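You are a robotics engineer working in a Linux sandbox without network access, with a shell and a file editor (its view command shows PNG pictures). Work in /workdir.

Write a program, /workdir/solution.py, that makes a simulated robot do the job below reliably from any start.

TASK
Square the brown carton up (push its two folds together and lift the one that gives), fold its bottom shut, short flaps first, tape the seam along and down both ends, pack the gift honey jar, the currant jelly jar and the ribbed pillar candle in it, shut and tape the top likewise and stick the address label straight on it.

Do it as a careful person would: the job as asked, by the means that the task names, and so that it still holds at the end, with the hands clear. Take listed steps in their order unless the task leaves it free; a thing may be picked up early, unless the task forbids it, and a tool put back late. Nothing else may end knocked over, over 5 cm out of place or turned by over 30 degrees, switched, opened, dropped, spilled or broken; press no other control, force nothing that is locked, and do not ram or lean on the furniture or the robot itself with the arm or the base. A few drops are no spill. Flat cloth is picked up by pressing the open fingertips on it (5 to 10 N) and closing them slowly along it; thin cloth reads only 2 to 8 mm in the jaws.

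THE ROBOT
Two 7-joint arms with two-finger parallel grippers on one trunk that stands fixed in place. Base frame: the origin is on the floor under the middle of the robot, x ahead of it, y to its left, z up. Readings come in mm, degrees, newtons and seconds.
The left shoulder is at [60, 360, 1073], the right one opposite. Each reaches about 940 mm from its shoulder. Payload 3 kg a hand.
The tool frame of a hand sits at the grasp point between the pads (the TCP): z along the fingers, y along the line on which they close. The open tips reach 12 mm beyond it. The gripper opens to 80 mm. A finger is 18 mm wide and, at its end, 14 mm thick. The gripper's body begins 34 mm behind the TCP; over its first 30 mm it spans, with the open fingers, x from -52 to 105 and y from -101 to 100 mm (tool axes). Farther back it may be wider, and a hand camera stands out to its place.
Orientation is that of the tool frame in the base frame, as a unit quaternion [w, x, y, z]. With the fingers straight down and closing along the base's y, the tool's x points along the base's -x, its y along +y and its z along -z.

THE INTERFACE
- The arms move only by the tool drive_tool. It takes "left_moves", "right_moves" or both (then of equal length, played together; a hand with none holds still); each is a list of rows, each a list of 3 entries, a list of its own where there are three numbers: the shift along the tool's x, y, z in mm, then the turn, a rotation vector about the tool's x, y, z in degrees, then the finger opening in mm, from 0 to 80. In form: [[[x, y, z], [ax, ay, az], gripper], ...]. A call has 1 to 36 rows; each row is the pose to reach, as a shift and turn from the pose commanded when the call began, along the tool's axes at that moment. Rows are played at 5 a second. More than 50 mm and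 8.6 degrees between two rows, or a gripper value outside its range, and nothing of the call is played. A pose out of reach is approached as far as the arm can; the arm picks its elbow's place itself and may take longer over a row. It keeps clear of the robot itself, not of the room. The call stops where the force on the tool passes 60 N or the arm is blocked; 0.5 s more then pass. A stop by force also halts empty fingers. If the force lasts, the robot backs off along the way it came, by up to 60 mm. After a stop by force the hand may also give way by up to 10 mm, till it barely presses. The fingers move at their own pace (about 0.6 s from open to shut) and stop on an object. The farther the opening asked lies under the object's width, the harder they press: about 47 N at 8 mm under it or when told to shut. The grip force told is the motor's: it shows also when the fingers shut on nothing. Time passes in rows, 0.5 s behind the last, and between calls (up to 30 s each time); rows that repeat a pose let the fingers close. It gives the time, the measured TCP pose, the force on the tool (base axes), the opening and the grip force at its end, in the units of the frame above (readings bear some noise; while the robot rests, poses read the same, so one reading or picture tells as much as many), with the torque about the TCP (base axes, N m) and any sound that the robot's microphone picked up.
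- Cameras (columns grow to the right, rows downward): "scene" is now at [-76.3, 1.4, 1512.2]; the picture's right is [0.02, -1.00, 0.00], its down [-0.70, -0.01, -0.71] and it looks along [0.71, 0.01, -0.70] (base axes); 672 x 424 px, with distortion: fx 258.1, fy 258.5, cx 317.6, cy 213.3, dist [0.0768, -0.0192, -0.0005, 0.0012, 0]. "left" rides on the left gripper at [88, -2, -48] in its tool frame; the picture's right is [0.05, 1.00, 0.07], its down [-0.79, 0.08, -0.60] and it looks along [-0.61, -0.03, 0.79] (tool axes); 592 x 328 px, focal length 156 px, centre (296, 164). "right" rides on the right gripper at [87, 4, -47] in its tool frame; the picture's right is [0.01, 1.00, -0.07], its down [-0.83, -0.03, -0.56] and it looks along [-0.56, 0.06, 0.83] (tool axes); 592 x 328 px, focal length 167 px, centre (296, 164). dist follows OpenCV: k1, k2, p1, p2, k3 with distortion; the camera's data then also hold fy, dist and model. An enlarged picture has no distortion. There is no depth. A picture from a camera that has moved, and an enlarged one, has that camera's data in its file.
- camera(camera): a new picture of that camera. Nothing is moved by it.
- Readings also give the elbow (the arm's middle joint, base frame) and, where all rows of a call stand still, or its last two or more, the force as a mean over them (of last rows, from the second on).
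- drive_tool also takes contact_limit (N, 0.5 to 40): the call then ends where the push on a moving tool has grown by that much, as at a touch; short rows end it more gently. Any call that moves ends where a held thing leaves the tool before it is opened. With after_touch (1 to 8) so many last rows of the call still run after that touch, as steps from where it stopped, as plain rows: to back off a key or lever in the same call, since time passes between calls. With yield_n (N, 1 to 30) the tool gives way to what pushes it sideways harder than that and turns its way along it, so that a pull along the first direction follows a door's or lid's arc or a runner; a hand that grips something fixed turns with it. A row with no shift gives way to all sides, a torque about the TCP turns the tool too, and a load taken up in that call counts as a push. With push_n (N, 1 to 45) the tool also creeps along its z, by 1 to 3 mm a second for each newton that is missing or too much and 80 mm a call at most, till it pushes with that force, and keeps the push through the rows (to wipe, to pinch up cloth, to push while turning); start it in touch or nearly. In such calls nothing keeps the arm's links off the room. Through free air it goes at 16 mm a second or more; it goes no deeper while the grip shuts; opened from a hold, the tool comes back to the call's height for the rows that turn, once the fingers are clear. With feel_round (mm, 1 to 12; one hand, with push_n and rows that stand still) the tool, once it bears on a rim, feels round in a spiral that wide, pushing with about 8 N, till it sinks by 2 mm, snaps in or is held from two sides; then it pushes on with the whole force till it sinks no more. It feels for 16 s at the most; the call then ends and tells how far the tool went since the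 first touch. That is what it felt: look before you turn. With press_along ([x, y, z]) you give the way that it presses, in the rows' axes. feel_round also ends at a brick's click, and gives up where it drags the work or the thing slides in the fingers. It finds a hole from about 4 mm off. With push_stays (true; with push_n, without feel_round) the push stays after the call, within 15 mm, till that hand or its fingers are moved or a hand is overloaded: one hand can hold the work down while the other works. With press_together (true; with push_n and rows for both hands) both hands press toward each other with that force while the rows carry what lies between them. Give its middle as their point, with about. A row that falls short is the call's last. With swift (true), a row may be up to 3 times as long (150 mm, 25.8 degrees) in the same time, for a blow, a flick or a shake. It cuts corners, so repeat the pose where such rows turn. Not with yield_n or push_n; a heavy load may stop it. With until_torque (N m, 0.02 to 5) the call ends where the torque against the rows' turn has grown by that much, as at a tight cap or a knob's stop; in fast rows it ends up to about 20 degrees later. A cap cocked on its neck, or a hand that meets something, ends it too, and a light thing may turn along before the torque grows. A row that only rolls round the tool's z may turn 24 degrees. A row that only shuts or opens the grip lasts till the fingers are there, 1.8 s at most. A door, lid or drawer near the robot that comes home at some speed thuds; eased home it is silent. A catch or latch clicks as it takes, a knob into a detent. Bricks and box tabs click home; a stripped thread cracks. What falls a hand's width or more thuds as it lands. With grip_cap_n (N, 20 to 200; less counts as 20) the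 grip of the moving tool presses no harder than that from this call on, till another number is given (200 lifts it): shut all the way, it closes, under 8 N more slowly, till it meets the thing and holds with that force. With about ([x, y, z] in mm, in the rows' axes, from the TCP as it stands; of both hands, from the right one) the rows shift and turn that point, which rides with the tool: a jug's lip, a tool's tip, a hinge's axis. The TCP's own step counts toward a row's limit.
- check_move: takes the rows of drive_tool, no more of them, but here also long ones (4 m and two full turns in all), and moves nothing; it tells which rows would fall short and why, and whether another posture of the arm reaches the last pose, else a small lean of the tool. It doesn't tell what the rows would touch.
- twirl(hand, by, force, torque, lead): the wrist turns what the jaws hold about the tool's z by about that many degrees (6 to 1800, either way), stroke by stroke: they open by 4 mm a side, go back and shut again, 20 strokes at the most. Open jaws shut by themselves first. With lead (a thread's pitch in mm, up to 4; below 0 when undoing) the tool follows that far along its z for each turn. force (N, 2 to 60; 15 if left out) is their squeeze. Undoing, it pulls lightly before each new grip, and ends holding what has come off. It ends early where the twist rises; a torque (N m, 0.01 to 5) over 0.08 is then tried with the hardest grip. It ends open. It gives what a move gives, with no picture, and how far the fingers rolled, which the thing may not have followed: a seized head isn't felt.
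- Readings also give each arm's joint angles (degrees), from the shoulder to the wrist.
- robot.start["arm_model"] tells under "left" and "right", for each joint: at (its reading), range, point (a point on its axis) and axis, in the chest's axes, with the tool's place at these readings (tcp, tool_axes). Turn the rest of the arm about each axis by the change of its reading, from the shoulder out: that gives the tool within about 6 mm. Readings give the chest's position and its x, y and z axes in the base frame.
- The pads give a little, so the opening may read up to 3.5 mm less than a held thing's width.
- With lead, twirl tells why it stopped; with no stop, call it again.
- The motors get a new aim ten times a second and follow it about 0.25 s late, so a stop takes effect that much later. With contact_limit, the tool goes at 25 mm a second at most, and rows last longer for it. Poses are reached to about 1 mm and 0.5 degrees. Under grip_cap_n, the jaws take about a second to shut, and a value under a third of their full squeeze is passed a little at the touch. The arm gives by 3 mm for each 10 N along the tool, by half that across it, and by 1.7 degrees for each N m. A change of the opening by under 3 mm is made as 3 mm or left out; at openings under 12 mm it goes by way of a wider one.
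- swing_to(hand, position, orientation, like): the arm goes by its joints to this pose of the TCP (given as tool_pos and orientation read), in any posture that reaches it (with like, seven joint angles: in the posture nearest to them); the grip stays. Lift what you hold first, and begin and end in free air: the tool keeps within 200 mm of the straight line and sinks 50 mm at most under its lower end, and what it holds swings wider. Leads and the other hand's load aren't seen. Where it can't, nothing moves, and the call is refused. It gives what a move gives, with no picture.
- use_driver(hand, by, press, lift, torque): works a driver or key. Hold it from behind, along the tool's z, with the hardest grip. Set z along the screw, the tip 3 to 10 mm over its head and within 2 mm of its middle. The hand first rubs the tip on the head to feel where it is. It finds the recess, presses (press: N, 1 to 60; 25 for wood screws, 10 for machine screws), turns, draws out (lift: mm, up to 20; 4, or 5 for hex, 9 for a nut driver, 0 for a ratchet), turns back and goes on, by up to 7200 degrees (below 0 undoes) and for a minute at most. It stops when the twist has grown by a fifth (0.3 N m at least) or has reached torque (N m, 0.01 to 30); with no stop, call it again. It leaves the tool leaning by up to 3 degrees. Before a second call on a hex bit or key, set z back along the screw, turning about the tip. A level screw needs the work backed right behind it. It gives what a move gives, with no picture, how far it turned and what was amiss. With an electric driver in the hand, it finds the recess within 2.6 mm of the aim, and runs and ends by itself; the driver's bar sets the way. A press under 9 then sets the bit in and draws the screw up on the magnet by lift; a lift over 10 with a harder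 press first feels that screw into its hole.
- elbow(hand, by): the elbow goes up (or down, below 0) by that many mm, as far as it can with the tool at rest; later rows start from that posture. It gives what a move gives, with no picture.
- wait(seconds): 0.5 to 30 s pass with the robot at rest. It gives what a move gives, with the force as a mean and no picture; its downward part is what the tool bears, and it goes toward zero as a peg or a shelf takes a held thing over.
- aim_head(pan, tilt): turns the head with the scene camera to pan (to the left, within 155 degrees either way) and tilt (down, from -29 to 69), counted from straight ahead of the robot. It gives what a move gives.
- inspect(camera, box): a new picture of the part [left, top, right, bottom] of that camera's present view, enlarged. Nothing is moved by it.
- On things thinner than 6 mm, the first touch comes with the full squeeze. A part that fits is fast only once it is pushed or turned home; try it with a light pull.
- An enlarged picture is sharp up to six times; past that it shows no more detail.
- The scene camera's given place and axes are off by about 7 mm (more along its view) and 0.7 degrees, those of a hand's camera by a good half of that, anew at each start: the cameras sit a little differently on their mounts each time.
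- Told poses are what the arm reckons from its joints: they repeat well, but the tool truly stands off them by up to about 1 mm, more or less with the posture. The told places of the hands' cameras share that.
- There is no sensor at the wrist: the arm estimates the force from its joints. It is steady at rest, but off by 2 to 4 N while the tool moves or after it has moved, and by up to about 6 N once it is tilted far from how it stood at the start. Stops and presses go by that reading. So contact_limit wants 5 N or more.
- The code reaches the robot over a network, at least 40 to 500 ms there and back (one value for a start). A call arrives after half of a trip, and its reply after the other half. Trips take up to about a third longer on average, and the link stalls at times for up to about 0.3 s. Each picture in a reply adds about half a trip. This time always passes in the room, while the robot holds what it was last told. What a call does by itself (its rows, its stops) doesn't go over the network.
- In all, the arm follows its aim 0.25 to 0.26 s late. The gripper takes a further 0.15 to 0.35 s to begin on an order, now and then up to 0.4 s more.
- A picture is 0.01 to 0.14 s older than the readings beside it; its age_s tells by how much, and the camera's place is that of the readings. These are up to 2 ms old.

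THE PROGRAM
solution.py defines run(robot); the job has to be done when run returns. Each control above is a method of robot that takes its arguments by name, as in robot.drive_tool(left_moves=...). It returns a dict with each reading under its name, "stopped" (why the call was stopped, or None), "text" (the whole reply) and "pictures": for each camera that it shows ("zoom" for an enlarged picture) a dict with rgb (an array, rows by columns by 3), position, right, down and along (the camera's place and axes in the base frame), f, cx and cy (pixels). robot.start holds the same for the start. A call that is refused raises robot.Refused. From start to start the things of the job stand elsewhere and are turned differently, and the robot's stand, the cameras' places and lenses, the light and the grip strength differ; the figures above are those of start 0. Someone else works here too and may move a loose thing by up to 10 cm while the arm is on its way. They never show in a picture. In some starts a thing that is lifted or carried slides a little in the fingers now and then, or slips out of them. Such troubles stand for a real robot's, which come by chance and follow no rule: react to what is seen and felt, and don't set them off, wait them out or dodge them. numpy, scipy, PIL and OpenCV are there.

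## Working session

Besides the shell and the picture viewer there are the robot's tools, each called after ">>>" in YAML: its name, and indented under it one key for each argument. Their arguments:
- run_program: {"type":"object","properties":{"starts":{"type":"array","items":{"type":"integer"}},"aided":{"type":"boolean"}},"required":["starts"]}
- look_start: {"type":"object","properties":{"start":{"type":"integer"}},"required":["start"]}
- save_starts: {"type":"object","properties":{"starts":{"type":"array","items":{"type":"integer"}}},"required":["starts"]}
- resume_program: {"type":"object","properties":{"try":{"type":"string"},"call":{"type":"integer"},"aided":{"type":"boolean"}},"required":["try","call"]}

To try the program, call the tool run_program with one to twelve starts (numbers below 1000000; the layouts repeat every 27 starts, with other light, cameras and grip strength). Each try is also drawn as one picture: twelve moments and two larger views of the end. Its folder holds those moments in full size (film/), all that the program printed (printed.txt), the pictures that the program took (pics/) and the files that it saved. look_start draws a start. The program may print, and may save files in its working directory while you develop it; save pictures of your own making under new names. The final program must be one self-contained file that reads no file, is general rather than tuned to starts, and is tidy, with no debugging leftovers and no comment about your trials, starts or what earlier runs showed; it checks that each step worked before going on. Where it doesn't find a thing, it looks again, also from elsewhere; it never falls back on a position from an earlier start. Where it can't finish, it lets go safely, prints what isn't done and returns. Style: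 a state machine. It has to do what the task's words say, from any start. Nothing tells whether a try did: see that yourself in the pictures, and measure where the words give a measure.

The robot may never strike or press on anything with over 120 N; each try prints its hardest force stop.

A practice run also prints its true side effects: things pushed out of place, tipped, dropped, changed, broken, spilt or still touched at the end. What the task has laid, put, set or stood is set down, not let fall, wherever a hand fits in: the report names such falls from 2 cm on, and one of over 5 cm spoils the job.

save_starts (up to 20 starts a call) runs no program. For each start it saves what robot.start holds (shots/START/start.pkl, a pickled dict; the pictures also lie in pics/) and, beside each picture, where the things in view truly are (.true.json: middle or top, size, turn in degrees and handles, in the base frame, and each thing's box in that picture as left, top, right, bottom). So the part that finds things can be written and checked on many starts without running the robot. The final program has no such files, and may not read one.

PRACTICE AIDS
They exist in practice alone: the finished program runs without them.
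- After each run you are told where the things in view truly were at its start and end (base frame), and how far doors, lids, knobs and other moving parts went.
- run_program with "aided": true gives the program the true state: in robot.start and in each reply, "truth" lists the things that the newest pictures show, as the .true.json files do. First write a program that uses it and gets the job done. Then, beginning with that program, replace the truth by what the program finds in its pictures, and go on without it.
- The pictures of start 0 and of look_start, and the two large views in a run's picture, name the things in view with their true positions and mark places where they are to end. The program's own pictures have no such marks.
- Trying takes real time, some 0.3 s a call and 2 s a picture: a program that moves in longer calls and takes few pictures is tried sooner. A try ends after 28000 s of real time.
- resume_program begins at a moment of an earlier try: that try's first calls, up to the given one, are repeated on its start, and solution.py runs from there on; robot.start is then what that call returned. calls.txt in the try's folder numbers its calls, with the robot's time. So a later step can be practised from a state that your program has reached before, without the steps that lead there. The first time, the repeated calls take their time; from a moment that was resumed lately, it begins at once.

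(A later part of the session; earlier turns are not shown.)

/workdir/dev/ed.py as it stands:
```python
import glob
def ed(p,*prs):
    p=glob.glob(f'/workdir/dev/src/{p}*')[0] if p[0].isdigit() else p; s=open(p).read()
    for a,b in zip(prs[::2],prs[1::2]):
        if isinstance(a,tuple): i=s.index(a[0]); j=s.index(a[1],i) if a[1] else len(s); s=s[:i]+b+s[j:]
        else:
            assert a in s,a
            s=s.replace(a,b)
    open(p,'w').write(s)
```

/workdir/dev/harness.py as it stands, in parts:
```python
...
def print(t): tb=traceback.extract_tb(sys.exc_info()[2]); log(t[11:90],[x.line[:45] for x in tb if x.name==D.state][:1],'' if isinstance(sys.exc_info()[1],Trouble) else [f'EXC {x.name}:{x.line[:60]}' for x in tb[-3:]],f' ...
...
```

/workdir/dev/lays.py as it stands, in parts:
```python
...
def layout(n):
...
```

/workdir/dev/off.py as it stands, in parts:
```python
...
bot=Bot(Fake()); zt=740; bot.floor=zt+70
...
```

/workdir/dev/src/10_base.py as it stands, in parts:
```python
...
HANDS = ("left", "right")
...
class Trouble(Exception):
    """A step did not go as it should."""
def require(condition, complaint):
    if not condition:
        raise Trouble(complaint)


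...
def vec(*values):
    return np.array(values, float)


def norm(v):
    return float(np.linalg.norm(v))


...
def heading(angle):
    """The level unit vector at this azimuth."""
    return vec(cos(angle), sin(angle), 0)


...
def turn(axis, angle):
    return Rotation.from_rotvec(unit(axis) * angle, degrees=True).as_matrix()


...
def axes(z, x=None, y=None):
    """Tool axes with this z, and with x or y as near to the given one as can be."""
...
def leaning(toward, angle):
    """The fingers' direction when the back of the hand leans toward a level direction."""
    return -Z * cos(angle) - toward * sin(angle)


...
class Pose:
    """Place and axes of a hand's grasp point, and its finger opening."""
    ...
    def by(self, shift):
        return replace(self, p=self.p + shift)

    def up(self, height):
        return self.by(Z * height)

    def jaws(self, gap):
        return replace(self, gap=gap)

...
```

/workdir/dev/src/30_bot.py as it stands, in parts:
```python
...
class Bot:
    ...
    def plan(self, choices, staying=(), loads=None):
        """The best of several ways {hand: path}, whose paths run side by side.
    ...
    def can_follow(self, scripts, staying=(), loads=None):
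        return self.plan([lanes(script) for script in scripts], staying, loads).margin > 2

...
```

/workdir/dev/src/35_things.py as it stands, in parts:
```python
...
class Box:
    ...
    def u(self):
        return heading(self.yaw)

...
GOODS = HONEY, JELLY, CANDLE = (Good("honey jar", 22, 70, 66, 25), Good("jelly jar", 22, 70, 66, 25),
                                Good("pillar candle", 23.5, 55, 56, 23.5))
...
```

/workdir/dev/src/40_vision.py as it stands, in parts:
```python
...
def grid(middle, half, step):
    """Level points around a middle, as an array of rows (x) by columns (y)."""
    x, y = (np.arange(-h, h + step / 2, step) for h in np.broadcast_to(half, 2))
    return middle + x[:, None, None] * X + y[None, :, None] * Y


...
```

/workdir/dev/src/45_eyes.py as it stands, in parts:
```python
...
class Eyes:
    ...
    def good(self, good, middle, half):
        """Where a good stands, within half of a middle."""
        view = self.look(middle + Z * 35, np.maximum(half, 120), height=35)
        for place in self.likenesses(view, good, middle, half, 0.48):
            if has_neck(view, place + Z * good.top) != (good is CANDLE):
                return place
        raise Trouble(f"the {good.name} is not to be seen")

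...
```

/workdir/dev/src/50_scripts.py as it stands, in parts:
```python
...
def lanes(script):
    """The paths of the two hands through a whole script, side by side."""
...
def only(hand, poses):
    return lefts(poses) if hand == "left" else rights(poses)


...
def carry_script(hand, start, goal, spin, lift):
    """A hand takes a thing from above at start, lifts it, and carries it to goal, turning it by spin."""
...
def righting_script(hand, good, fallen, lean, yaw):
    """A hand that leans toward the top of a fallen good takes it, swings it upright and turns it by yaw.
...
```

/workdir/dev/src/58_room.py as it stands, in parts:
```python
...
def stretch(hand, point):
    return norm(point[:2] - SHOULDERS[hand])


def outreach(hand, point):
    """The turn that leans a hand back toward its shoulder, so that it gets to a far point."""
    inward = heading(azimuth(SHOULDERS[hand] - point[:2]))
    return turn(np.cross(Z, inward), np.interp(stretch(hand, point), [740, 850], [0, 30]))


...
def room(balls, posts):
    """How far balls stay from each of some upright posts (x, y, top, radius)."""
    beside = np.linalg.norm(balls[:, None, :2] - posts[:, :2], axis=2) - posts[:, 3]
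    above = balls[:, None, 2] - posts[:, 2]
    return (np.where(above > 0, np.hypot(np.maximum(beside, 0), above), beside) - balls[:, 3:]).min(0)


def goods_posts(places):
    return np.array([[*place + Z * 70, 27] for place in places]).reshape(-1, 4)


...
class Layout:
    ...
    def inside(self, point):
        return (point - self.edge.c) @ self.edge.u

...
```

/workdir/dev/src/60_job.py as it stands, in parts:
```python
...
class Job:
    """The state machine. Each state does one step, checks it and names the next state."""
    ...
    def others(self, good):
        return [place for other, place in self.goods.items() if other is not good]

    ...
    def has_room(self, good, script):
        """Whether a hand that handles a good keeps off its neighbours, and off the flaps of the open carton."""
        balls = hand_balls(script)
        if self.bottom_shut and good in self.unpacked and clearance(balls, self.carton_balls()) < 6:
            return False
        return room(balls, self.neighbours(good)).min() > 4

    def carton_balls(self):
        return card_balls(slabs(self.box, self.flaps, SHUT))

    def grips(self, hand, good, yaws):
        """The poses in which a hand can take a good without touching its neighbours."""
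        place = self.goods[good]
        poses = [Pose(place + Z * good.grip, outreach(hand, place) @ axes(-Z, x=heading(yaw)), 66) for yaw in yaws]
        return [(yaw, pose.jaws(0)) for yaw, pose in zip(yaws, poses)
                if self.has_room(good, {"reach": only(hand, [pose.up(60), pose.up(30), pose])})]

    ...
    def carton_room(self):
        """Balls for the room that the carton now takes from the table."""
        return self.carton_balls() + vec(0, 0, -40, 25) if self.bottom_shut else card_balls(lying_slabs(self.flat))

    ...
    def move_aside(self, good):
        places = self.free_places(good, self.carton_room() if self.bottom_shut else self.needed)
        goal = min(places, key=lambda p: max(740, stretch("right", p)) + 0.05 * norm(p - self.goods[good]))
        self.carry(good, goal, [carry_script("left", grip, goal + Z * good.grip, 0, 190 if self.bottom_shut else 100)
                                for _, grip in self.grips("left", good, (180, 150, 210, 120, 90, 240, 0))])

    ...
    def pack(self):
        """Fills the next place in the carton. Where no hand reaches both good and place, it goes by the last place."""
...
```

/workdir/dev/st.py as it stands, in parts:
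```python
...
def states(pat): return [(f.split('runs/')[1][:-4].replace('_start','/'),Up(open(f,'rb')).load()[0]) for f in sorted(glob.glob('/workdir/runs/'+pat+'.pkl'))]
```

View /tmp/m.png

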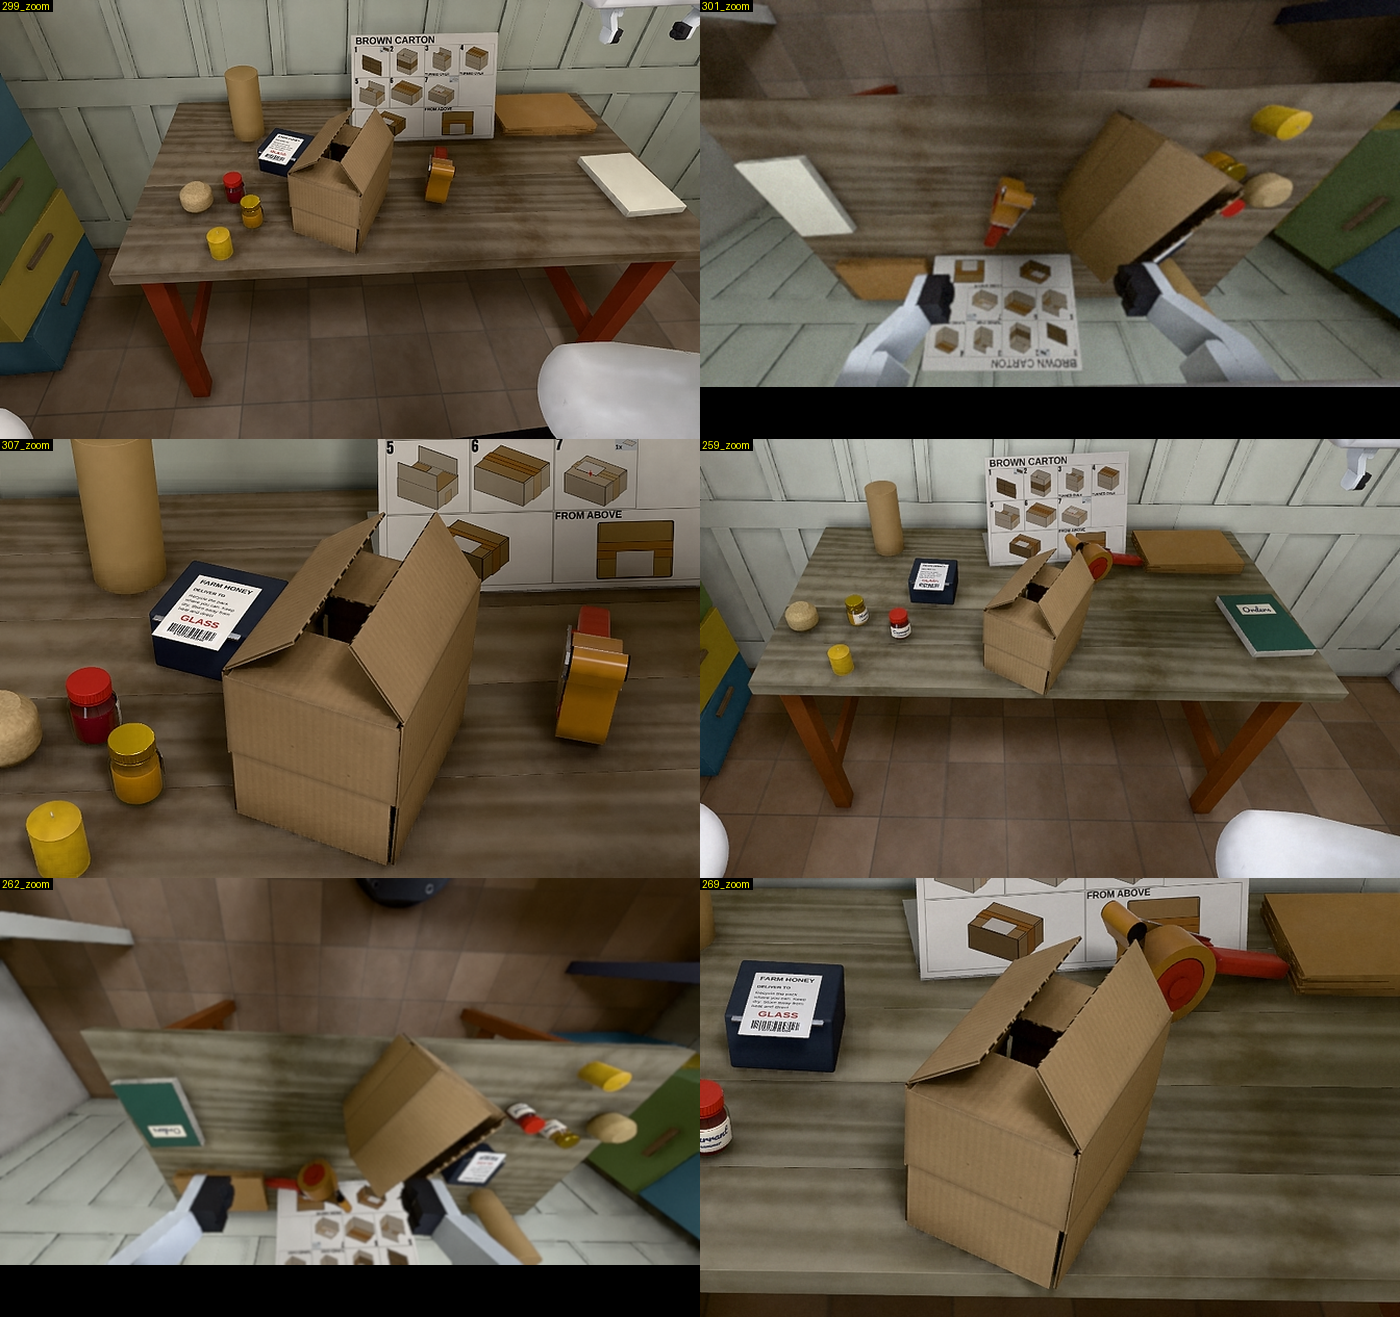

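```bash
cd /workdir/dev; cat src/58_room.py | sed -n 1,86p; sed -n 279,313p src/50_scripts.py; sed -n 1,68p src/35_things.py
```

```text
# ---------------------------------------------------------------- room on the table

SHOULDERS = {"left": vec(60, 360), "right": vec(60, -360)}
HANDIEST, WORK_YAW, LYING_YAW = vec(670, -150), -26.0, -63.0
NUDGES = list(product((LEFT, FAR), (0, 30, -30, 60, -60), (30, 60, 90, 120)))


def stretch(hand, point):
    return norm(point[:2] - SHOULDERS[hand])


def outreach(hand, point):
    """The turn that leans a hand back toward its shoulder, so that it gets to a far point."""
    inward = heading(azimuth(SHOULDERS[hand] - point[:2]))
    return turn(np.cross(Z, inward), np.interp(stretch(hand, point), [740, 850], [0, 30]))


def hand_balls(script):
    """Balls that cover the hands all through a script."""
    balls = []
    for pose in filter(None, (pose for part in script.values() for pair in part for pose in pair)):
        hand = np.vstack([HAND_BALLS, [[0, side * (pose.gap / 2 + 7), 2, 10] for side in (-1, 1)]])
        balls.append(np.c_[pose.p + hand[:, :3] @ pose.R.T, hand[:, 3]])
    return np.vstack(balls)


def card_balls(*shapes):
    return np.pad(edge_marks(np.vstack(shapes))[0][::5], ((0, 0), (0, 1)))


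def room(balls, posts):
    """How far balls stay from each of some upright posts (x, y, top, radius)."""
    beside = np.linalg.norm(balls[:, None, :2] - posts[:, :2], axis=2) - posts[:, 3]
    above = balls[:, None, 2] - posts[:, 2]
    return (np.where(above > 0, np.hypot(np.maximum(beside, 0), above), beside) - balls[:, 3:]).min(0)


def goods_posts(places):
    return np.array([[*place + Z * 70, 27] for place in places]).reshape(-1, 4)


@dataclass
class Opening:
    """How the flat carton is to be opened: the nudge due first, where it is to lie, and the room this takes."""
    nudge: dict | None
    lying: Box
    balls: np.ndarray


class Layout:
    """Finds room for the work between the table's edge, the label's feeder, the tape gun and the string."""

    def __init__(self, edge, label, gun, ball):
        self.edge = edge
        feeder = [[*label.at(along, across), 22] for along in (-14, 26, 66) for across in (-40, 0, 40)]
        feeder += [[*label.at(-38, across), 20] for across in (-20, 20)]
        parts = ((37, 8, 56), (105, -35, 25), (139, -54, 14), (-40, -18, 18), (-90, -18, 16), (-140, -18, 16))
        self.fixtures = np.array(feeder + [[*gun.at(along, across, 54), radius] for along, across, radius in parts])
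        if ball is not None:
            self.fixtures = np.vstack([self.fixtures, [*ball + Z * 30, BALL_RADIUS]])
        self.spot, self.work_balls = self._work_spot()

    def inside(self, point):
        return (point - self.edge.c) @ self.edge.u

    def _work_spot(self):
        """Where the carton is to stand, and balls for all that comes low over the table there."""
        high, low = (Box(vec(*HANDIEST, self.edge.c[2] + up), WORK_YAW) for up in (ON_FLAPS, ON_BOTTOM))
        shut = card_balls(slabs(low, SHUT, SHUT))
        work = np.vstack([shut, card_balls(slabs(low, (-42, 0, -100, -120), SHUT)), [*low.at(170, 0, 20), 35],
                          hand_balls(flip_script(high, low, (16, 0), 0)), hand_balls(spread_script(low, low, True)),
                          hand_balls(long_flaps_script(low, (0, 0, -55, -70), (1, 1), 0))])

        def cost(shift):
            moved = vec(*shift, 0, 0)
            c = low.c + moved[:3]
            faults = (4 - room(work + moved, self.fixtures).min(), 22 - room(shut + moved, self.fixtures).min(),
                      stretch("left", c) - 822, stretch("right", c) - 665, (122 - self.inside(c)) / 2)
            return norm(moved * (1.5, 1, 0, 0)) + 5 * np.maximum(faults, 0).sum()

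        shift = vec(*min(product(range(-40, 41, 10), range(-110, 41, 10)), key=cost), 0, 0)
        return low.at(up=-ON_BOTTOM) + shift[:3], work + shift

    def _lying_places(self, flat):
def carry_script(hand, start, goal, spin, lift):
    """A hand takes a thing from above at start, lifts it, and carries it to goal, turning it by spin."""
    end = Pose(goal, turn(Z, spin) @ start.R, 0)
    midway = Pose((start.p + goal) / 2, turn(Z, spin / 2) @ start.R, 0)
    return {"approach": only(hand, [start.by(-start.R[:, 2] * 40 + Z * 80).jaws(80), start.up(60).jaws(80)]),
            "reach": only(hand, [start.up(30).jaws(66), start.jaws(66)]),
            "lift": only(hand, [start.up(15)]),
            "carry": only(hand, [start.up(lift), midway.up(lift), end.up(lift)]),
            "lower": only(hand, [end.up(14)]),
            "leave": only(hand, [end.up(40).jaws(62)])}


def righting_script(hand, good, fallen, lean, yaw):
    """A hand that leans toward the top of a fallen good takes it, swings it upright and turns it by yaw.

    Of fallen, c is the middle and u points to the top.
    """
    R = axes(leaning(fallen.u, lean), x=fallen.u * np.sign(45 - lean))
    grasp = Pose.touching(fallen.at(8), R, (0, 0, 5), 0)
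    end = Pose.touching(fallen.at(up=good.top / 2 + 8 - good.body), turn(Z, yaw) @ turn(fallen.v, -90) @ R, 5 * Z, 0)
    before, after = (pose.by(-pose.R[:, 2] * 60).jaws(80) for pose in (grasp, end))
    return {"approach": only(hand, [before.up(70)]),
            "reach": only(hand, [before, grasp.jaws(80)]),
            "carry": only(hand, [grasp.up(15), grasp.up(35), end.up(25), end.up(14)]),
            "leave": only(hand, [after, after.up(80)])}


def cradle_script(hand, good, fallen, goal, side):
    """Half open fingertips bear on the back of a fallen good and draw it over the table to goal."""
    start, end = (Pose.touching(box.at(up=good.body - 3), outreach(hand, box.c) @ axes(-Z, x=box.u * side),
                                FINGER_END * Z, 22) for box in (fallen, goal))
    return {"approach": only(hand, [start.by(Z * 90 - start.R[:, 2] * 40), start.up(45)]),
            "draw": only(hand, [start, end]),
            "leave": only(hand, [end.up(3).jaws(70), end.up(130).jaws(70)])}



# ---------------------------------------------------------------- the things of the job

CARD = 3.7
HALF_LENGTH, HALF_WIDTH = 113.6, 83.0
SHORT_HINGE, LONG_HINGE = (110.0, 44.0), (79.6, 48.0)
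FLAP = 82.0
LID = 51.5
ON_FLAPS, ON_BOTTOM = 128.5, 50.5
FINGER_END, FINGER_HALF_WIDTH, FINGER_THICKNESS = 12.0, 9.0, 14.0
WALLS = NEAR, FAR, LEFT, RIGHT = (-1, 0), (1, 0), (0, 1), (0, -1)

# How far the flaps of these four walls are folded inward, at stages of the work.
UPRIGHT, ONE_OUT, FLARED = (0, 0, 0, 0), (0, 0, 0, -68), (-18, 0, -54, -68)
SPRUNG, SHUT = (57, 57, 45, 33), (90, 90, 90, 90)


@dataclass(frozen=True, eq=False)
class Box:
    """The carton: the middle of its walls, the way its seam runs (u, away from the robot), its corner angle."""
    c: np.ndarray
    yaw: float
    corner: float = 90.0

    @property
    def u(self):
        return heading(self.yaw)

    @property
    def v(self):
        return heading(self.yaw + 90)

    def at(self, along=0.0, across=0.0, up=0.0):
        return self.c + self.u * along + heading(self.yaw + self.corner) * across + Z * up

    def holds(self, point):
        return abs((point - self.c) @ self.u) < HALF_LENGTH and abs((point - self.c) @ self.v) < HALF_WIDTH

    def out(self, side):
        """The outward normal of a wall."""
        return side[0] * heading(self.yaw + self.corner - 90) + side[1] * self.v

    def on_flap(self, side, angle, reach, face=CARD, aside=0.0):
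        """A point of a wall's upper flap, when that is folded inward by angle; face is 0 on its inside."""
        if side[0]:
            hinge = self.at(side[0] * SHORT_HINGE[0], aside, SHORT_HINGE[1])
        else:
            hinge = self.at(aside, side[1] * LONG_HINGE[0], LONG_HINGE[1])
        out = self.out(side)
        return hinge + (Z * cos(angle) - out * sin(angle)) * reach + (out * cos(angle) + Z * sin(angle)) * face


@dataclass(frozen=True)
class Good:
    """A thing to pack: the radius and height of its round top, the height of the grip, the radius of its body."""
    name: str
    radius: float
    top: float
    grip: float
    body: float


GOODS = HONEY, JELLY, CANDLE = (Good("honey jar", 22, 70, 66, 25), Good("jelly jar", 22, 70, 66, 25),
                                Good("pillar candle", 23.5, 55, 56, 23.5))
BALL_RADIUS = 36.0
LABEL_HALF_LENGTH, LABEL_HALF_WIDTH, LABEL_HEIGHT = 57.0, 38.0, 75.5
GUN_HUB, GUN_RED, GUN_HANDLE, GUN_BUTT = (37, 8, 53), (37, 35, 53), (-88, -18, 29), -152.0
```

```bash
cd /workdir/dev; sed -n 18,239p src/30_bot.py; cat st.py off.py
```

```text
class Bot:
    """Drives the hands through poses of the base frame."""

    def __init__(self, robot):
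        self.robot = robot
        self.now = dict(robot.start)
        self.arms = {}
        self.aim = {}
        self.floor = 800.0
        for hand in HANDS:
            self.arms[hand] = Arm(robot.start["arm_model"][hand], np.array(self.now["chest position"]),
                                  self.now["chest axes"])
            self.aim[hand] = self.pose(hand)
        self.home = {hand: self.joints(hand) for hand in HANDS}

    def call(self, name, **arguments):
        try:
            reply = getattr(self.robot, name)(**arguments)
        except self.robot.Refused as refusal:
            raise Trouble(f"the robot refused {name}: {refusal}") from None
        self.now.update(reply)
        return reply

    def pose(self, hand):
        w, x, y, z = self.now[hand + "_orientation"]
        return Pose(vec(*self.now[hand + "_tool_pos"]), Rotation.from_quat([x, y, z, w]).as_matrix(),
                    float(np.clip(self.gap(hand), 0, 80)))

    def gap(self, hand):
        return self.now[hand + "_finger_gap"]

    def force(self, hand):
        return vec(*self.now[hand + "_force"])

    def torque(self, hand):
        return vec(*self.now[hand + "_torque"])

    def joints(self, hand):
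        return vec(*self.now[hand + "_joint angles"])

    def settle(self, hand):
        """Takes the hand to be where it is measured; true while it bears on nothing."""
        self.aim[hand] = self.pose(hand).jaws(self.aim[hand].gap)

    def move(self, step=40.0, angle=7.5, hold=0, **arguments):
        """Plays the paths given as left= and right= together. Tells whether a touch ended them."""
        paths = {hand: arguments.pop(hand) for hand in HANDS if hand in arguments}
        rows = {hand: [self.aim[hand]] for hand in paths}
        for i in range(max(len(path) for path in paths.values())):
            legs = {hand: (rows[hand][-1], path[min(i, len(path) - 1)]) for hand, path in paths.items()}
            count = max(a.steps_to(b, step, angle) for a, b in legs.values())
            for hand, (a, b) in legs.items():
                rows[hand] += [a.toward(b, k / count) for k in range(1, count + 1)]
        rows = {hand: poses[1:] + poses[-1:] * hold for hand, poses in rows.items()}
        while any(rows.values()):
            count = min(36, *(len(poses) for poses in rows.values()))
            while any(self._turned_far(hand, poses[:count]) for hand, poses in rows.items()):
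                count -= 1
            if self._play({hand: poses[:count] for hand, poses in rows.items()}, arguments):
                return True
            rows = {hand: poses[count:] for hand, poses in rows.items()}
        return False

    def _turned_far(self, hand, poses):
        return any(norm(turn_between(self.aim[hand].R, pose.R)) > 160 for pose in poses)

    def _play(self, rows, options):
        moves = {}
        for hand, poses in rows.items():
            start = self.aim[hand]
            moves[hand + "_moves"] = [[(start.R.T @ (pose.p - start.p)).tolist(),
                                       turn_between(start.R, pose.R).tolist(), float(pose.gap)]
                                      for pose in poses]
        stopped = self.call("drive_tool", **moves, **options)["stopped"]
        for hand, poses in rows.items():
            self.aim[hand] = poses[-1]
        short = [hand for hand in rows if self.pose(hand).steps_to(self.aim[hand], 25, 9) > 1]
        if stopped or short:
            for hand in HANDS if stopped else rows:
                self.settle(hand)
        if short and not stopped:
            raise Trouble(f"the {short[0]} hand fell short")
        if stopped and "as much as was asked" not in stopped:
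            raise Trouble(stopped)
        return bool(stopped)

    def go(self, hand, *path, **options):
        return self.move(**{hand: list(path)}, **options)

    def both(self, pairs, **options):
        """Plays pairs (left pose, right pose), in which None holds still."""
        paths = {}
        for hand, poses in zip(HANDS, zip(*pairs)):
            if any(poses):
                last = self.aim[hand]
                paths[hand] = [last := pose or last for pose in poses]
        return self.move(**paths, **options)

    def gently(self, pairs, limit=26):
        """Plays pairs slowly, and gives up where a hand meets more resistance than limit."""
        if self.both(pairs, step=10, hold=2, contact_limit=limit):
            raise Trouble("a hand met something in its way")

    def reach(self, pairs, limit=9, leeway=4):
        """Plays pairs slowly up to a touch, and gives up where that comes more than leeway short of their end."""
        self.both(pairs, step=10, hold=2, contact_limit=limit)
        require(all(norm(goal.p - self.aim[hand].p) < leeway for hand, goal in zip(HANDS, pairs[-1]) if goal),
                "a hand met something in its way")

    def shift(self, hand, by, **options):
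        return self.go(hand, self.aim[hand].by(by), **options)

    def jaws(self, hand, gap, **options):
        self.go(hand, self.aim[hand].jaws(gap), hold=4, **options)

    def touch(self, hand, by, limit=5):
        """Feels its way along a shift till it touches something. Tells whether it did."""
        return self.shift(hand, by, step=3, contact_limit=limit)

    def bear(self, hand, push):
        """Presses down on what the hand already touches, till it does so with this force."""
        for _ in range(7):
            missing = push - self.force(hand)[2]
            if abs(missing) < 4:
                return
            self.shift(hand, -Z * np.clip(0.35 * missing, -4, 6), step=3, hold=2)
        raise Trouble(f"the {hand} hand finds nothing firm to press on")

    def aloft(self, hand, pose):
        """A pose above this one, nearer to the shoulder and clear of the other hand, from where the arm can swing."""
        shoulder = self.arms[hand].points[1]
        out = (pose.p - shoulder) * vec(1, 1, 0)
        p = pose.p - out * max(0.0, 1 - 580 / norm(out))
        y = max(p[1], 120) if hand == "left" else min(p[1], -230)
        return replace(pose, p=vec(p[0], y, max(p[2], self.floor + 270)))

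    def plan(self, choices, staying=(), loads=None):
        """The best of several ways {hand: path}, whose paths run side by side.

        The hands named in staying keep their posture; loads holds balls that ride on a hand.
        """
        best = Plan(-np.inf, {}, {}, -1)
        for choice, paths in enumerate(choices):
            paths = {hand: [self.aim[hand] if hand in staying else self.aloft(hand, path[0])] + path
                     for hand, path in paths.items()}
            tried = {hand: self._candidates(hand, path, hand in staying, (loads or {}).get(hand))
                     for hand, path in paths.items()}
            if any(len(margin) == 0 for _, margin, _, _ in tried.values()):
                continue
            if len(tried) == 1:
                (hand, (postures, margin, effort, _)), = tried.items()
                i = np.argmax(margin - effort)
                plan = Plan(margin[i], paths, {hand: postures[i]}, choice)
            else:
                (ql, ml, el, bl), (qr, mr, er, br) = tried["left"], tried["right"]
                apart = np.minimum(clearance(bl[:, None, :, LIMB_AND_WRIST], br[None]),
                                   clearance(bl[:, None], br[None, :, :, LIMB_AND_WRIST]))
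                margin = np.minimum(np.minimum(ml[:, None], mr[None]), (apart.min(2) - 2) / 2)
                score = margin + 0.2 * (ml[:, None] + mr[None]) - el[:, None] - er[None]
                i, j = np.unravel_index(np.argmax(score), score.shape)
                plan = Plan(margin[i, j], paths, {"left": ql[i], "right": qr[j]}, choice)
            if plan.margin > best.margin + 1:
                best = plan
            if best.margin >= 0.75 * AMPLE:
                break
        return best

    def can_follow(self, scripts, staying=(), loads=None):
        return self.plan([lanes(script) for script in scripts], staying, loads).margin > 2

    def _candidates(self, hand, path, stays, load):
        arm, q = self.arms[hand], self.joints(hand)
        postures = q[None] if stays else arm.postures(path[0], q)
        if len(postures) == 0:
            return postures, [], [], []
        track, margin = arm.follow(postures, path, self.floor, load is not None)
        margin = np.minimum(margin, AMPLE)
        effort = np.abs(postures - q) @ vec(1, 1, 1, 1, 1, 1, 0.3) / 80
        keep = []
        for i in np.argsort(effort - margin):
            if len(keep) < 20 and all(np.abs(postures[i] - postures[k]).max() > 9 for k in keep):
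                keep.append(i)
        balls = arm.balls(track[keep])
        if load is not None:
            riding = np.array([np.c_[pose.p + load[:, :3] @ pose.R.T, load[:, 3]] for pose in path])
            balls = np.concatenate([balls, np.broadcast_to(riding, (len(keep), *riding.shape))], 2)
        return postures[keep], margin[keep], effort[keep], balls

    def swing(self, hand, pose, posture, detours=3):
        """Goes by the joints to a pose high in free air. Where the arm finds no way, it sets out from farther off."""
        if abs(pose.gap - self.aim[hand].gap) > 2:
            self.go(hand, self.aim[hand].jaws(pose.gap))
        x, y, z, w = Rotation.from_matrix(pose.R).as_quat().tolist()
        try:
            reply = self.call("swing_to", hand=hand, position=pose.p.tolist(), orientation=[w, x, y, z],
                              like=posture.tolist())
        except Trouble as refusal:
            require(detours, str(refusal))
            self.shift(hand, 90 * unit(PARKED[hand].p + 100 * X - self.aim[hand].p))
            return self.swing(hand, pose, posture, detours - 1)
        self.settle(hand)
        require(not reply["stopped"], reply["stopped"])

    def begin(self, scripts, staying=(), loads=None):
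        """Picks the script that the arms can follow best, takes its postures, and gives it."""
        plan = self.plan([lanes(script) for script in scripts], staying, loads)
        if plan.margin < 0:
            raise Trouble("the arms cannot reach the work")
        for hand, path in plan.paths.items():
            if hand not in staying:
                self.swing(hand, path[0], plan.postures[hand])
        return scripts[plan.choice]

    def park(self, *hands):
        """Takes the hands up from the work, and then out of the head camera's view."""
        hands = [hand for hand in hands or HANDS if norm(self.aim[hand].p - PARKED[hand].p) > 20]
        if hands:
            with suppress(Trouble):
                self.move(**{hand: [self.aloft(hand, self.aim[hand])] for hand in hands})
        for hand in hands:
            require(self.aim[hand].p[2] > self.floor + 120, f"the {hand} hand does not get clear of the work")
            self.swing(hand, PARKED[hand].jaws(self.aim[hand].gap), self.home[hand])
import glob,io,pickle,sys,types,os
import off as m
class Up(pickle.Unpickler):
    def persistent_load(s,k): return None if k=='robot' else m.np.zeros(k,'uint8') if isinstance(k,tuple) else getattr(m,k)
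def states(pat): return [(f.split('runs/')[1][:-4].replace('_start','/'),Up(open(f,'rb')).load()[0]) for f in sorted(glob.glob('/workdir/runs/'+pat+'.pkl'))]
"""offline: the program's own planner on a fake robot"""
import glob,pickle,sys,time,itertools,warnings
exec(''.join(open(f).read() for f in sorted(glob.glob('/workdir/dev/src/*.py'))))
np.set_printoptions(suppress=True,precision=0,linewidth=200)
class Fake:
    Refused=KeyError
    def __init__(s,n=9): s.start=pickle.load(open(f'/workdir/shots/{n}/start.pkl','rb'))
bot=Bot(Fake()); zt=740; bot.floor=zt+70
SIDES=list(itertools.product((1,-1),repeat=2))
def each(scripts,**k): return [int(bot.plan([lanes(s)],**k).margin) if bot.plan([lanes(s)],**k).margin>-1e9 else -999 for s in scripts]
def m(s,**k): return int(max(-99,bot.plan([lanes(s)],**k).margin))
def why(s,**k):
    p=bot.plan([lanes(s)],**k); names=['aloft']+[f'{n}{i}' for n,part in s.items() for i in range(len(part))]; B={}; out=[f'{p.margin:.0f}']
    for h in p.paths:
        A=bot.arms[h]; tr,mg=A.follow(p.postures[h][None],p.paths[h],bot.floor); q=tr[0]; B[h]=A.balls(q)
        sp=np.minimum(q-A.low,A.high-q); sp[:,3]=np.minimum(sp[:,3],q[:,3]-28); i,j=np.unravel_index(sp.argmin(),sp.shape)
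        tk=clearance(B[h][:,LIMB],TRUNK_BALLS)/2
        out.append(f'{h} {mg[0]:.0f} (j{j+1} {sp.min():.0f} @{names[i]}; trunk {tk.min():.0f} @{names[tk.argmin()]})')
    if len(B)==2:
        L,R=B['left'],B['right']; d=np.linalg.norm(L[:,:,None,:3]-R[:,None,:,:3],axis=-1)-L[:,:,None,3]-R[:,None,:,3]; hh=d[:,11:,11:].min(); d[:,11:,11:]=999
        i,a,b=np.unravel_index(d.argmin(),d.shape); out.append(f'apart {d.min():.0f} @{names[i]} {BN[a]}/{BN[b]} hh {hh:.0f}')
    return ' | '.join(out)
BN='elb elb f310 f235 f180 plate plate wside wrist top l7 flange knob end- body body end+ cam bracket fingers'.split()
```

```bash
cd /workdir/dev; sed -n 246,261p src/45_eyes.py; sed -n 200,224p src/45_eyes.py; sed -n 1,15p src/20_arm.py; sed -n 76,90p src/10_base.py; cat > mc.py <<'EOF'
"""Monte Carlo: one good moved by someone else before packing / clearing"""
import sys,copy,random
import st; m=st.m; from off import *
np.random.seed(int(sys.argv[1])); N=int(sys.argv[2])
def free_places(s,good,balls):
    P=grid(vec(s.layout.edge.c[0]+150,230,s.eyes.table),(180,330),20).reshape(-1,3)
    P=[p for p in P if s.layout.inside(p)>50 and p[1]<400 and stretch('left',p)<740 and all(norm(p-o)>85 for o in s.others(good)) and (np.linalg.norm(s.layout.fixtures[:,:2]-p[:2],axis=1)-s.layout.fixtures[:,3]).min()>50]
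    P=[p for p,sp in zip(P,room(balls,goods_posts(P))) if sp>22]; require(P,'no room'); return P
def carry(s,good,goal,scripts):
    require(scripts,'no grips')
    require(s.bot.plan([lanes(x) for x in scripts]).margin>=0,'no reach'); s.goods[good]=goal; s.n+=1
Job.free_places=free_places; Job.carry=carry; Job.find_goods=lambda s:0; Job.see=lambda s:0
J={}
for n,j in st.states('1[012]?_*/st_*_pack'):
    k=int(n.split('/')[1])%27
    if len(j.unpacked)==3: J[k]=j
bad=0;tot=0
for k,j in sorted(J.items()):
    G=dict(j.goods)
    for i in range(N):
        j.goods=dict(G); j.undone=['packing']; j.n=0
        for _ in range(200):
            g=GOODS[np.random.randint(3)]; p=G[g]+heading(np.random.rand()*360)*np.random.uniform(50,100)
            if j.layout.inside(p)>35 and all(norm(p-o)>58 for o in j.others(g)) and (np.linalg.norm(j.layout.fixtures[:,:2]-p[:2],axis=1)-j.layout.fixtures[:,3]).min()>27 and room(j.carton_balls(),goods_posts([p]))[0]>5: break
        j.goods[g]=p; tot+=1
        try:
            while j.pack()=='pack': require(j.n<8,'loop')
        except Trouble as e:
            bad+=1; print(k,g.name,G[g][:2],'->',p[:2],e,j.n,[(u.name[:3],j.goods[u][:2],int(stretch('left',j.goods[u]))) for u in j.unpacked],flush=True)
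print(bad,tot)
EOF
(time OMP_NUM_THREADS=1 python mc.py 1 6 > /tmp/mc1.txt) 2>&1 | grep real & OMP_NUM_THREADS=1 python mc.py 2 6 > /tmp/mc2.txt; wait; cat /tmp/mc1.txt /tmp/mc2.txt | sed 's/array//g' | cut -c1-220
```

```text
    def bare_places(self, view, edge, start, goods):
        """Places with only table or goods all round: no other thing there, nor the table's end, crosses the grain."""
        step = 3
        across = (start - edge.c) @ edge.v + np.arange(0, 800, step)
        points = edge.c + np.arange(6, 330, step)[:, None, None] * edge.u + across[:, None] * edge.v
        colour = ndimage.uniform_filter1d(view.colour(points), 3, 0)
        change = np.roll(colour, 1, 1) - np.roll(colour, -1, 1)
        marked = np.linalg.norm(change, axis=2) > 0.17
        balls = np.array([[*place + Z * up, 36] for place in goods for up in (5, 35, 65)])
        marked &= ~hidden(points.reshape(-1, 3), view.eye, NO_SLABS, balls).reshape(marked.shape)
        marks, _ = ndimage.label(marked, np.ones((3, 3)))
        bare = (~marked | (np.bincount(marks.ravel())[marks] < 12)) & view.shows(points)
        ends = np.linalg.norm(np.median(change * view.shows(points)[..., None], 0), axis=1)
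        bare[:, 330 // step + np.argmax(ends[330 // step:-1]):] = False
        free = ndimage.distance_transform_edt(np.pad(bare, 1))[1:-1, 1:-1] * step > 42
        return points[::4, ::4][free[::4, ::4]]
        return places[score.argmax()]

    def likenesses(self, view, good, middle, half, least):
        """Where things with this good's top stand, within half of a middle that lies on the same level."""
        def tops(around, half, step, least):
            return round_tops(view, grid(around, half, step), good.radius, COLOURED[good], least)

        return [tops(top, 2, 0.5, 0)[0] - Z * good.top for top in tops(middle + Z * good.top, half, 1.5, least)]

    def good(self, good, middle, half):
        """Where a good stands, within half of a middle."""
        view = self.look(middle + Z * 35, np.maximum(half, 120), height=35)
        for place in self.likenesses(view, good, middle, half, 0.48):
            if has_neck(view, place + Z * good.top) != (good is CANDLE):
                return place
        raise Trouble(f"the {good.name} is not to be seen")

    def good_near(self, good, middle, half, others, camera=None):
        """Where a good stands that was last at middle; others are the places of the other goods."""
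        view = self.look(middle + Z * good.top, max(100, half - 25), camera)
        for place in self.likenesses(view, good, middle, 18, 0.3) or self.likenesses(view, good, middle, half, 0.48):
            if all(norm(place - other) > 38 for other in others):
                return place
        raise Trouble(f"the {good.name} is not to be seen where it was")



# ---------------------------------------------------------------- arm postures

HAND_BALLS = np.array([[0, 0, -238, 52], [0, 0, -185, 50], [0, 0, -130, 48], [0, -68, -115, 26], [0, -72, -65, 32],
                       [0, -25, -65, 34], [0, 25, -65, 34], [0, 72, -65, 32], [93, 0, -66, 24],
                       [50, 0, -90, 15], [0, 0, -15, 25]], float)
FOREARM_BALLS = np.array([[-310, 0, 60], [-235, 0, 60], [-180, 50, 50], [-125, 85, 32], [-65, 90, 34],
                          [0, 72, 60], [0, 0, 55]], float)
TRUNK_BALLS = np.array([[-40, 0, 800, 190], [-40, 0, 950, 190], [-40, 0, 1100, 190],
                        [-60, 0, 1300, 110], [-76, 0, 1480, 130]], float)
LIMB, LIMB_AND_WRIST = slice(0, 9), slice(0, 11)
AMPLE = 22


def axes(z, x=None, y=None):
    """Tool axes with this z, and with x or y as near to the given one as can be."""
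    z = unit(z)
    if x is None:
        x = np.cross(y, z)
    x = unit(x - z * (x @ z))
    return np.column_stack([x, np.cross(z, x), z])


def leaning(toward, angle):
    """The fingers' direction when the back of the hand leans toward a level direction."""
    return -Z * cos(angle) - toward * sin(angle)


@dataclass(frozen=True, eq=False)
real	2m34.766s
1 honey jar [606. 142.] -> [592. 198.] no grips 2 [('jel', ([872., 178.]), 832), ('pil', ([763.,  39.]), 772)]
1 jelly jar [872. 178.] -> [813. 120.] no grips 1 [('jel', ([813., 120.]), 790), ('pil', ([763.,  39.]), 772)]
1 jelly jar [872. 178.] -> [855. 266.] no grips 1 [('jel', ([855., 266.]), 800), ('pil', ([763.,  39.]), 772)]
1 jelly jar [872. 178.] -> [955. 227.] no grips 1 [('jel', ([955., 227.]), 905), ('pil', ([763.,  39.]), 772)]
1 honey jar [606. 142.] -> [599. 217.] no grips 2 [('jel', ([872., 178.]), 832), ('pil', ([763.,  39.]), 772)]
2 honey jar [665.  87.] -> [670.  35.] no grips 3 [('hon', ([670.,  35.]), 691)]
2 honey jar [665.  87.] -> [603.  26.] no grips 3 [('hon', ([603.,  26.]), 637)]
3 pillar candle [671.  84.] -> [677.  16.] no grips 1 [('hon', ([586., 230.]), 541), ('pil', ([677.,  16.]), 705)]
6 jelly jar [652.  83.] -> [658.  23.] no grips 0 [('hon', ([772.,  47.]), 778), ('jel', ([658.,  23.]), 686), ('pil', ([652., 166.]), 622)]
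12 pillar candle [685.  97.] -> [728.  14.] no grips 1 [('hon', ([782.,  79.]), 775), ('pil', ([728.,  14.]), 751)]
16 honey jar [876.  52.] -> [964.  47.] no reach 3 [('hon', ([964.,  47.]), 956)]
11 120
1 honey jar [606. 142.] -> [658. 100.] no grips 1 [('jel', ([872., 178.]), 832), ('pil', ([763.,  39.]), 772)]
1 honey jar [606. 142.] -> [601. 233.] no grips 2 [('jel', ([872., 178.]), 832), ('pil', ([763.,  39.]), 772)]
1 jelly jar [872. 178.] -> [888. 264.] no grips 1 [('jel', ([888., 264.]), 833), ('pil', ([763.,  39.]), 772)]
1 jelly jar [872. 178.] -> [963. 219.] no grips 1 [('jel', ([963., 219.]), 914), ('pil', ([763.,  39.]), 772)]
1 pillar candle [763.  39.] -> [678.  38.] no grips 1 [('jel', ([872., 178.]), 832), ('pil', ([678.,  38.]), 696)]
2 honey jar [665.  87.] -> [670.  29.] no grips 3 [('hon', ([670.,  29.]), 694)]
2 honey jar [665.  87.] -> [684.  26.] no grips 3 [('hon', ([684.,  26.]), 707)]
3 jelly jar [581.  64.] -> [604. -10.] no grips 3 [('jel', ([604., -10.]), 658)]
3 jelly jar [581.  64.] -> [642.  27.] no grips 3 [('jel', ([642.,  27.]), 670)]
6 jelly jar [652.  83.] -> [617.   8.] no grips 0 [('hon', ([772.,  47.]), 778), ('jel', ([617.,   8.]), 658), ('pil', ([652., 166.]), 622)]
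14 jelly jar [883.  61.] -> [957.  82.] no reach 4 [('jel', ([957.,  82.]), 939)]
14 jelly jar [883.  61.] -> [937. 141.] no reach 4 [('jel', ([937., 141.]), 903)]
16 honey jar [876.  52.] -> [917. 102.] no reach 3 [('hon', ([917., 102.]), 894)]
19 honey jar [690. 100.] -> [666.   5.] no grips 2 [('hon', ([666.,   5.]), 702)]
14 120
```

```bash
cd /workdir/dev; cat > e1.py <<'EOF'
from ed import ed
ed('50', ('def carry_script(', 'def righting_script('), '''def carry_script(hand, good, place, goal, yaw, spin, lift, lean=0):
    """A hand whose camera points to yaw takes a good from above, and carries it to goal, turning it by spin.

    With a lean, toward its camera or away from it, it first draws the good out from under what overhangs it.
    """
    start = Pose(place + Z * good.grip, outreach(hand, place) @ axes(leaning(heading(yaw), lean), x=heading(yaw)), 0)
    clear, end = start.by(heading(yaw) * 1.6 * lean), Pose(goal + Z * good.grip, turn(Z, spin) @ start.R, 0)
    midway = Pose((clear.p + end.p) / 2, turn(Z, spin / 2) @ start.R, 0)
    return {"approach": only(hand, [clear.by(-start.R[:, 2] * 40 + Z * 80).jaws(80), clear.up(60).jaws(80)]),
            "reach": only(hand, [clear.up(30 - abs(lean) / 2).jaws(66), start.jaws(66)]),
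            "lift": only(hand, [start.up(6), clear.up(15)]),
            "carry": only(hand, [clear.up(lift), midway.up(lift), end.up(lift)]),
            "lower": only(hand, [end.up(14)]),
            "leave": only(hand, [end.up(40).jaws(62)])}


''')
ed('60', ('    def grips(', '    def carry('), '''    def with_room(self, good, scripts, parts=("approach", "reach", "lift")):
        return [script for script in scripts if self.has_room(good, {part: script[part] for part in parts})]

''',
('        self.carry(good, goal, [carry_script("left", grip', '    # ------------------------------------------------------------ states: getting'),
'''        for leans in ((0,), (-22, 22), (-40, 40)):
            scripts = [carry_script("left", good, self.goods[good], goal, yaw, 0, 190 if self.bottom_shut else 100, lean)
                       for lean in leans for yaw in (180, 150, 210, 120, 90, 240, 0, 60, 270)]
            scripts = self.with_room(good, scripts, ("approach", "reach", "lift", "lower"))
            if self.bot.can_follow(scripts):
                return self.carry(good, goal, scripts)
        raise Trouble(f"no hand gets at the {good.name}")

''',
('        return [carry_script(hand, grip, place + Z', '    def pack('),
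'''        hands = sorted(HANDS, key=lambda hand: max(stretch(hand, place), stretch(hand, start)))
        return self.with_room(good, [carry_script(hand, good, start, place, camera - spin, spin, 190)
                                     for hand in hands if stretch(hand, start) < 770 for spin in spins])

''')
EOF
python e1.py; python lint.py 20; sed -i "s/if len(j.unpacked)==3: J\[k\]=j/if len(j.unpacked)==3: J[k if '217' not in n else 217]=j/" mc.py; OMP_NUM_THREADS=1 python mc.py 1 6 > /tmp/mc1.txt & OMP_NUM_THREADS=1 python mc.py 2 6 > /tmp/mc2.txt; wait; cat /tmp/mc1.txt /tmp/mc2.txt | sed 's/array//g' | cut -c1-220
```

```text
[('long', 2049, 121)]
12 pillar candle [685.  97.] -> [728.  14.] no hand gets at the pillar candle 1 [('hon', ([782.,  79.]), 775), ('pil', ([728.,  14.]), 751)]
16 honey jar [876.  52.] -> [964.  47.] no hand gets at the honey jar 3 [('hon', ([964.,  47.]), 956)]
217 jelly jar [872. 178.] -> [844. 248.] no hand gets at the pillar candle 1 [('jel', ([844., 248.]), 791), ('pil', ([763.,  39.]), 772)]
217 honey jar [606. 142.] -> [653.  93.] no hand gets at the pillar candle 1 [('jel', ([872., 178.]), 832), ('pil', ([763.,  39.]), 772)]
217 jelly jar [872. 178.] -> [948. 189.] no hand gets at the pillar candle 1 [('jel', ([948., 189.]), 903), ('pil', ([763.,  39.]), 772)]
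217 honey jar [606. 142.] -> [578.  76.] no hand gets at the pillar candle 1 [('jel', ([872., 178.]), 832), ('pil', ([763.,  39.]), 772)]
217 pillar candle [763.  39.] -> [711. -11.] no hand gets at the pillar candle 1 [('jel', ([872., 178.]), 832), ('pil', ([711., -11.]), 749)]
7 126
1 jelly jar [870. 179.] -> [961. 220.] no hand gets at the jelly jar 2 [('jel', ([961., 220.]), 912)]
2 honey jar [665.  87.] -> [590.  38.] loop 8 [('hon', ([590.,  60.]), 608)]
3 jelly jar [581.  64.] -> [604. -10.] no hand gets at the jelly jar 3 [('jel', ([604., -10.]), 658)]
14 jelly jar [883.  61.] -> [957.  82.] no hand gets at the jelly jar 4 [('jel', ([957.,  82.]), 939)]
14 jelly jar [883.  61.] -> [937. 141.] no hand gets at the jelly jar 4 [('jel', ([937., 141.]), 903)]
217 jelly jar [872. 178.] -> [936. 239.] no hand gets at the pillar candle 1 [('jel', ([936., 239.]), 883), ('pil', ([763.,  39.]), 772)]
217 pillar candle [763.  39.] -> [695. -28.] no hand gets at the pillar candle 1 [('jel', ([872., 178.]), 832), ('pil', ([695., -28.]), 743)]
217 honey jar [606. 142.] -> [632. 219.] no hand gets at the pillar candle 2 [('jel', ([872., 178.]), 832), ('pil', ([763.,  39.]), 772)]
217 jelly jar [872. 178.] -> [903. 235.] no hand gets at the pillar candle 1 [('jel', ([903., 235.]), 851), ('pil', ([763.,  39.]), 772)]
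9 126
```

```bash
cd /workdir/dev; cat > e1.py <<'EOF'
from ed import ed
ed('60', ('    def move_aside(', '    # ------------------------------------------------------------ states: getting'),
'''    def move_aside(self, good):
        start, lift = self.goods[good], 190 if self.bottom_shut else 100
        places = self.free_places(good, self.carton_room() if self.bottom_shut else self.needed)
        goals = sorted((place for place in places if norm(place - start) > 30),
                       key=lambda place: max(740, stretch("right", place)) + 0.05 * norm(place - start))
        for leans, goal in product(([0], [-22, 22], [-40, 40]), goals[::1 + len(goals) // 6]):
            scripts = [carry_script("left", good, start, goal, yaw, 0, lift, lean)
                       for lean in leans for yaw in (180, 150, 210, 120, 90, 240, 0, 60, 270)]
            scripts = self.with_room(good, scripts, ("approach", "reach", "lift", "lower"))
            if self.bot.can_follow(scripts):
                return self.carry(good, goal, scripts)
        raise Trouble(f"no hand gets at the {good.name}")

''')
EOF
python e1.py; python lint.py 20;  OMP_NUM_THREADS=1 python mc.py 1 6 > /tmp/mc1.txt & OMP_NUM_THREADS=1 python mc.py 2 6 > /tmp/mc2.txt; wait; cat /tmp/mc1.txt /tmp/mc2.txt | sed 's/array//g' | cut -c1-220
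```

```text
[]
12 pillar candle [685.  97.] -> [728.  14.] no hand gets at the pillar candle 1 [('hon', ([782.,  79.]), 775), ('pil', ([728.,  14.]), 751)]
16 honey jar [876.  52.] -> [964.  47.] no hand gets at the honey jar 3 [('hon', ([964.,  47.]), 956)]
217 jelly jar [872. 178.] -> [844. 248.] no hand gets at the pillar candle 1 [('jel', ([844., 248.]), 791), ('pil', ([763.,  39.]), 772)]
217 honey jar [606. 142.] -> [653.  93.] no hand gets at the pillar candle 1 [('jel', ([872., 178.]), 832), ('pil', ([763.,  39.]), 772)]
217 jelly jar [872. 178.] -> [948. 189.] no hand gets at the pillar candle 1 [('jel', ([948., 189.]), 903), ('pil', ([763.,  39.]), 772)]
217 honey jar [606. 142.] -> [578.  76.] no hand gets at the pillar candle 1 [('jel', ([872., 178.]), 832), ('pil', ([763.,  39.]), 772)]
217 pillar candle [763.  39.] -> [711. -11.] no hand gets at the pillar candle 1 [('jel', ([872., 178.]), 832), ('pil', ([711., -11.]), 749)]
7 126
1 jelly jar [870. 179.] -> [961. 220.] no hand gets at the jelly jar 2 [('jel', ([961., 220.]), 912)]
3 jelly jar [581.  64.] -> [604. -10.] no hand gets at the jelly jar 3 [('jel', ([604., -10.]), 658)]
14 jelly jar [883.  61.] -> [957.  82.] no hand gets at the jelly jar 4 [('jel', ([957.,  82.]), 939)]
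14 jelly jar [883.  61.] -> [937. 141.] no hand gets at the jelly jar 4 [('jel', ([937., 141.]), 903)]
217 jelly jar [872. 178.] -> [936. 239.] no hand gets at the pillar candle 1 [('jel', ([936., 239.]), 883), ('pil', ([763.,  39.]), 772)]
217 pillar candle [763.  39.] -> [695. -28.] no hand gets at the pillar candle 1 [('jel', ([872., 178.]), 832), ('pil', ([695., -28.]), 743)]
217 honey jar [606. 142.] -> [632. 219.] no hand gets at the pillar candle 2 [('jel', ([872., 178.]), 832), ('pil', ([763.,  39.]), 772)]
217 jelly jar [872. 178.] -> [903. 235.] no hand gets at the pillar candle 1 [('jel', ([903., 235.]), 851), ('pil', ([763.,  39.]), 772)]
8 126
```

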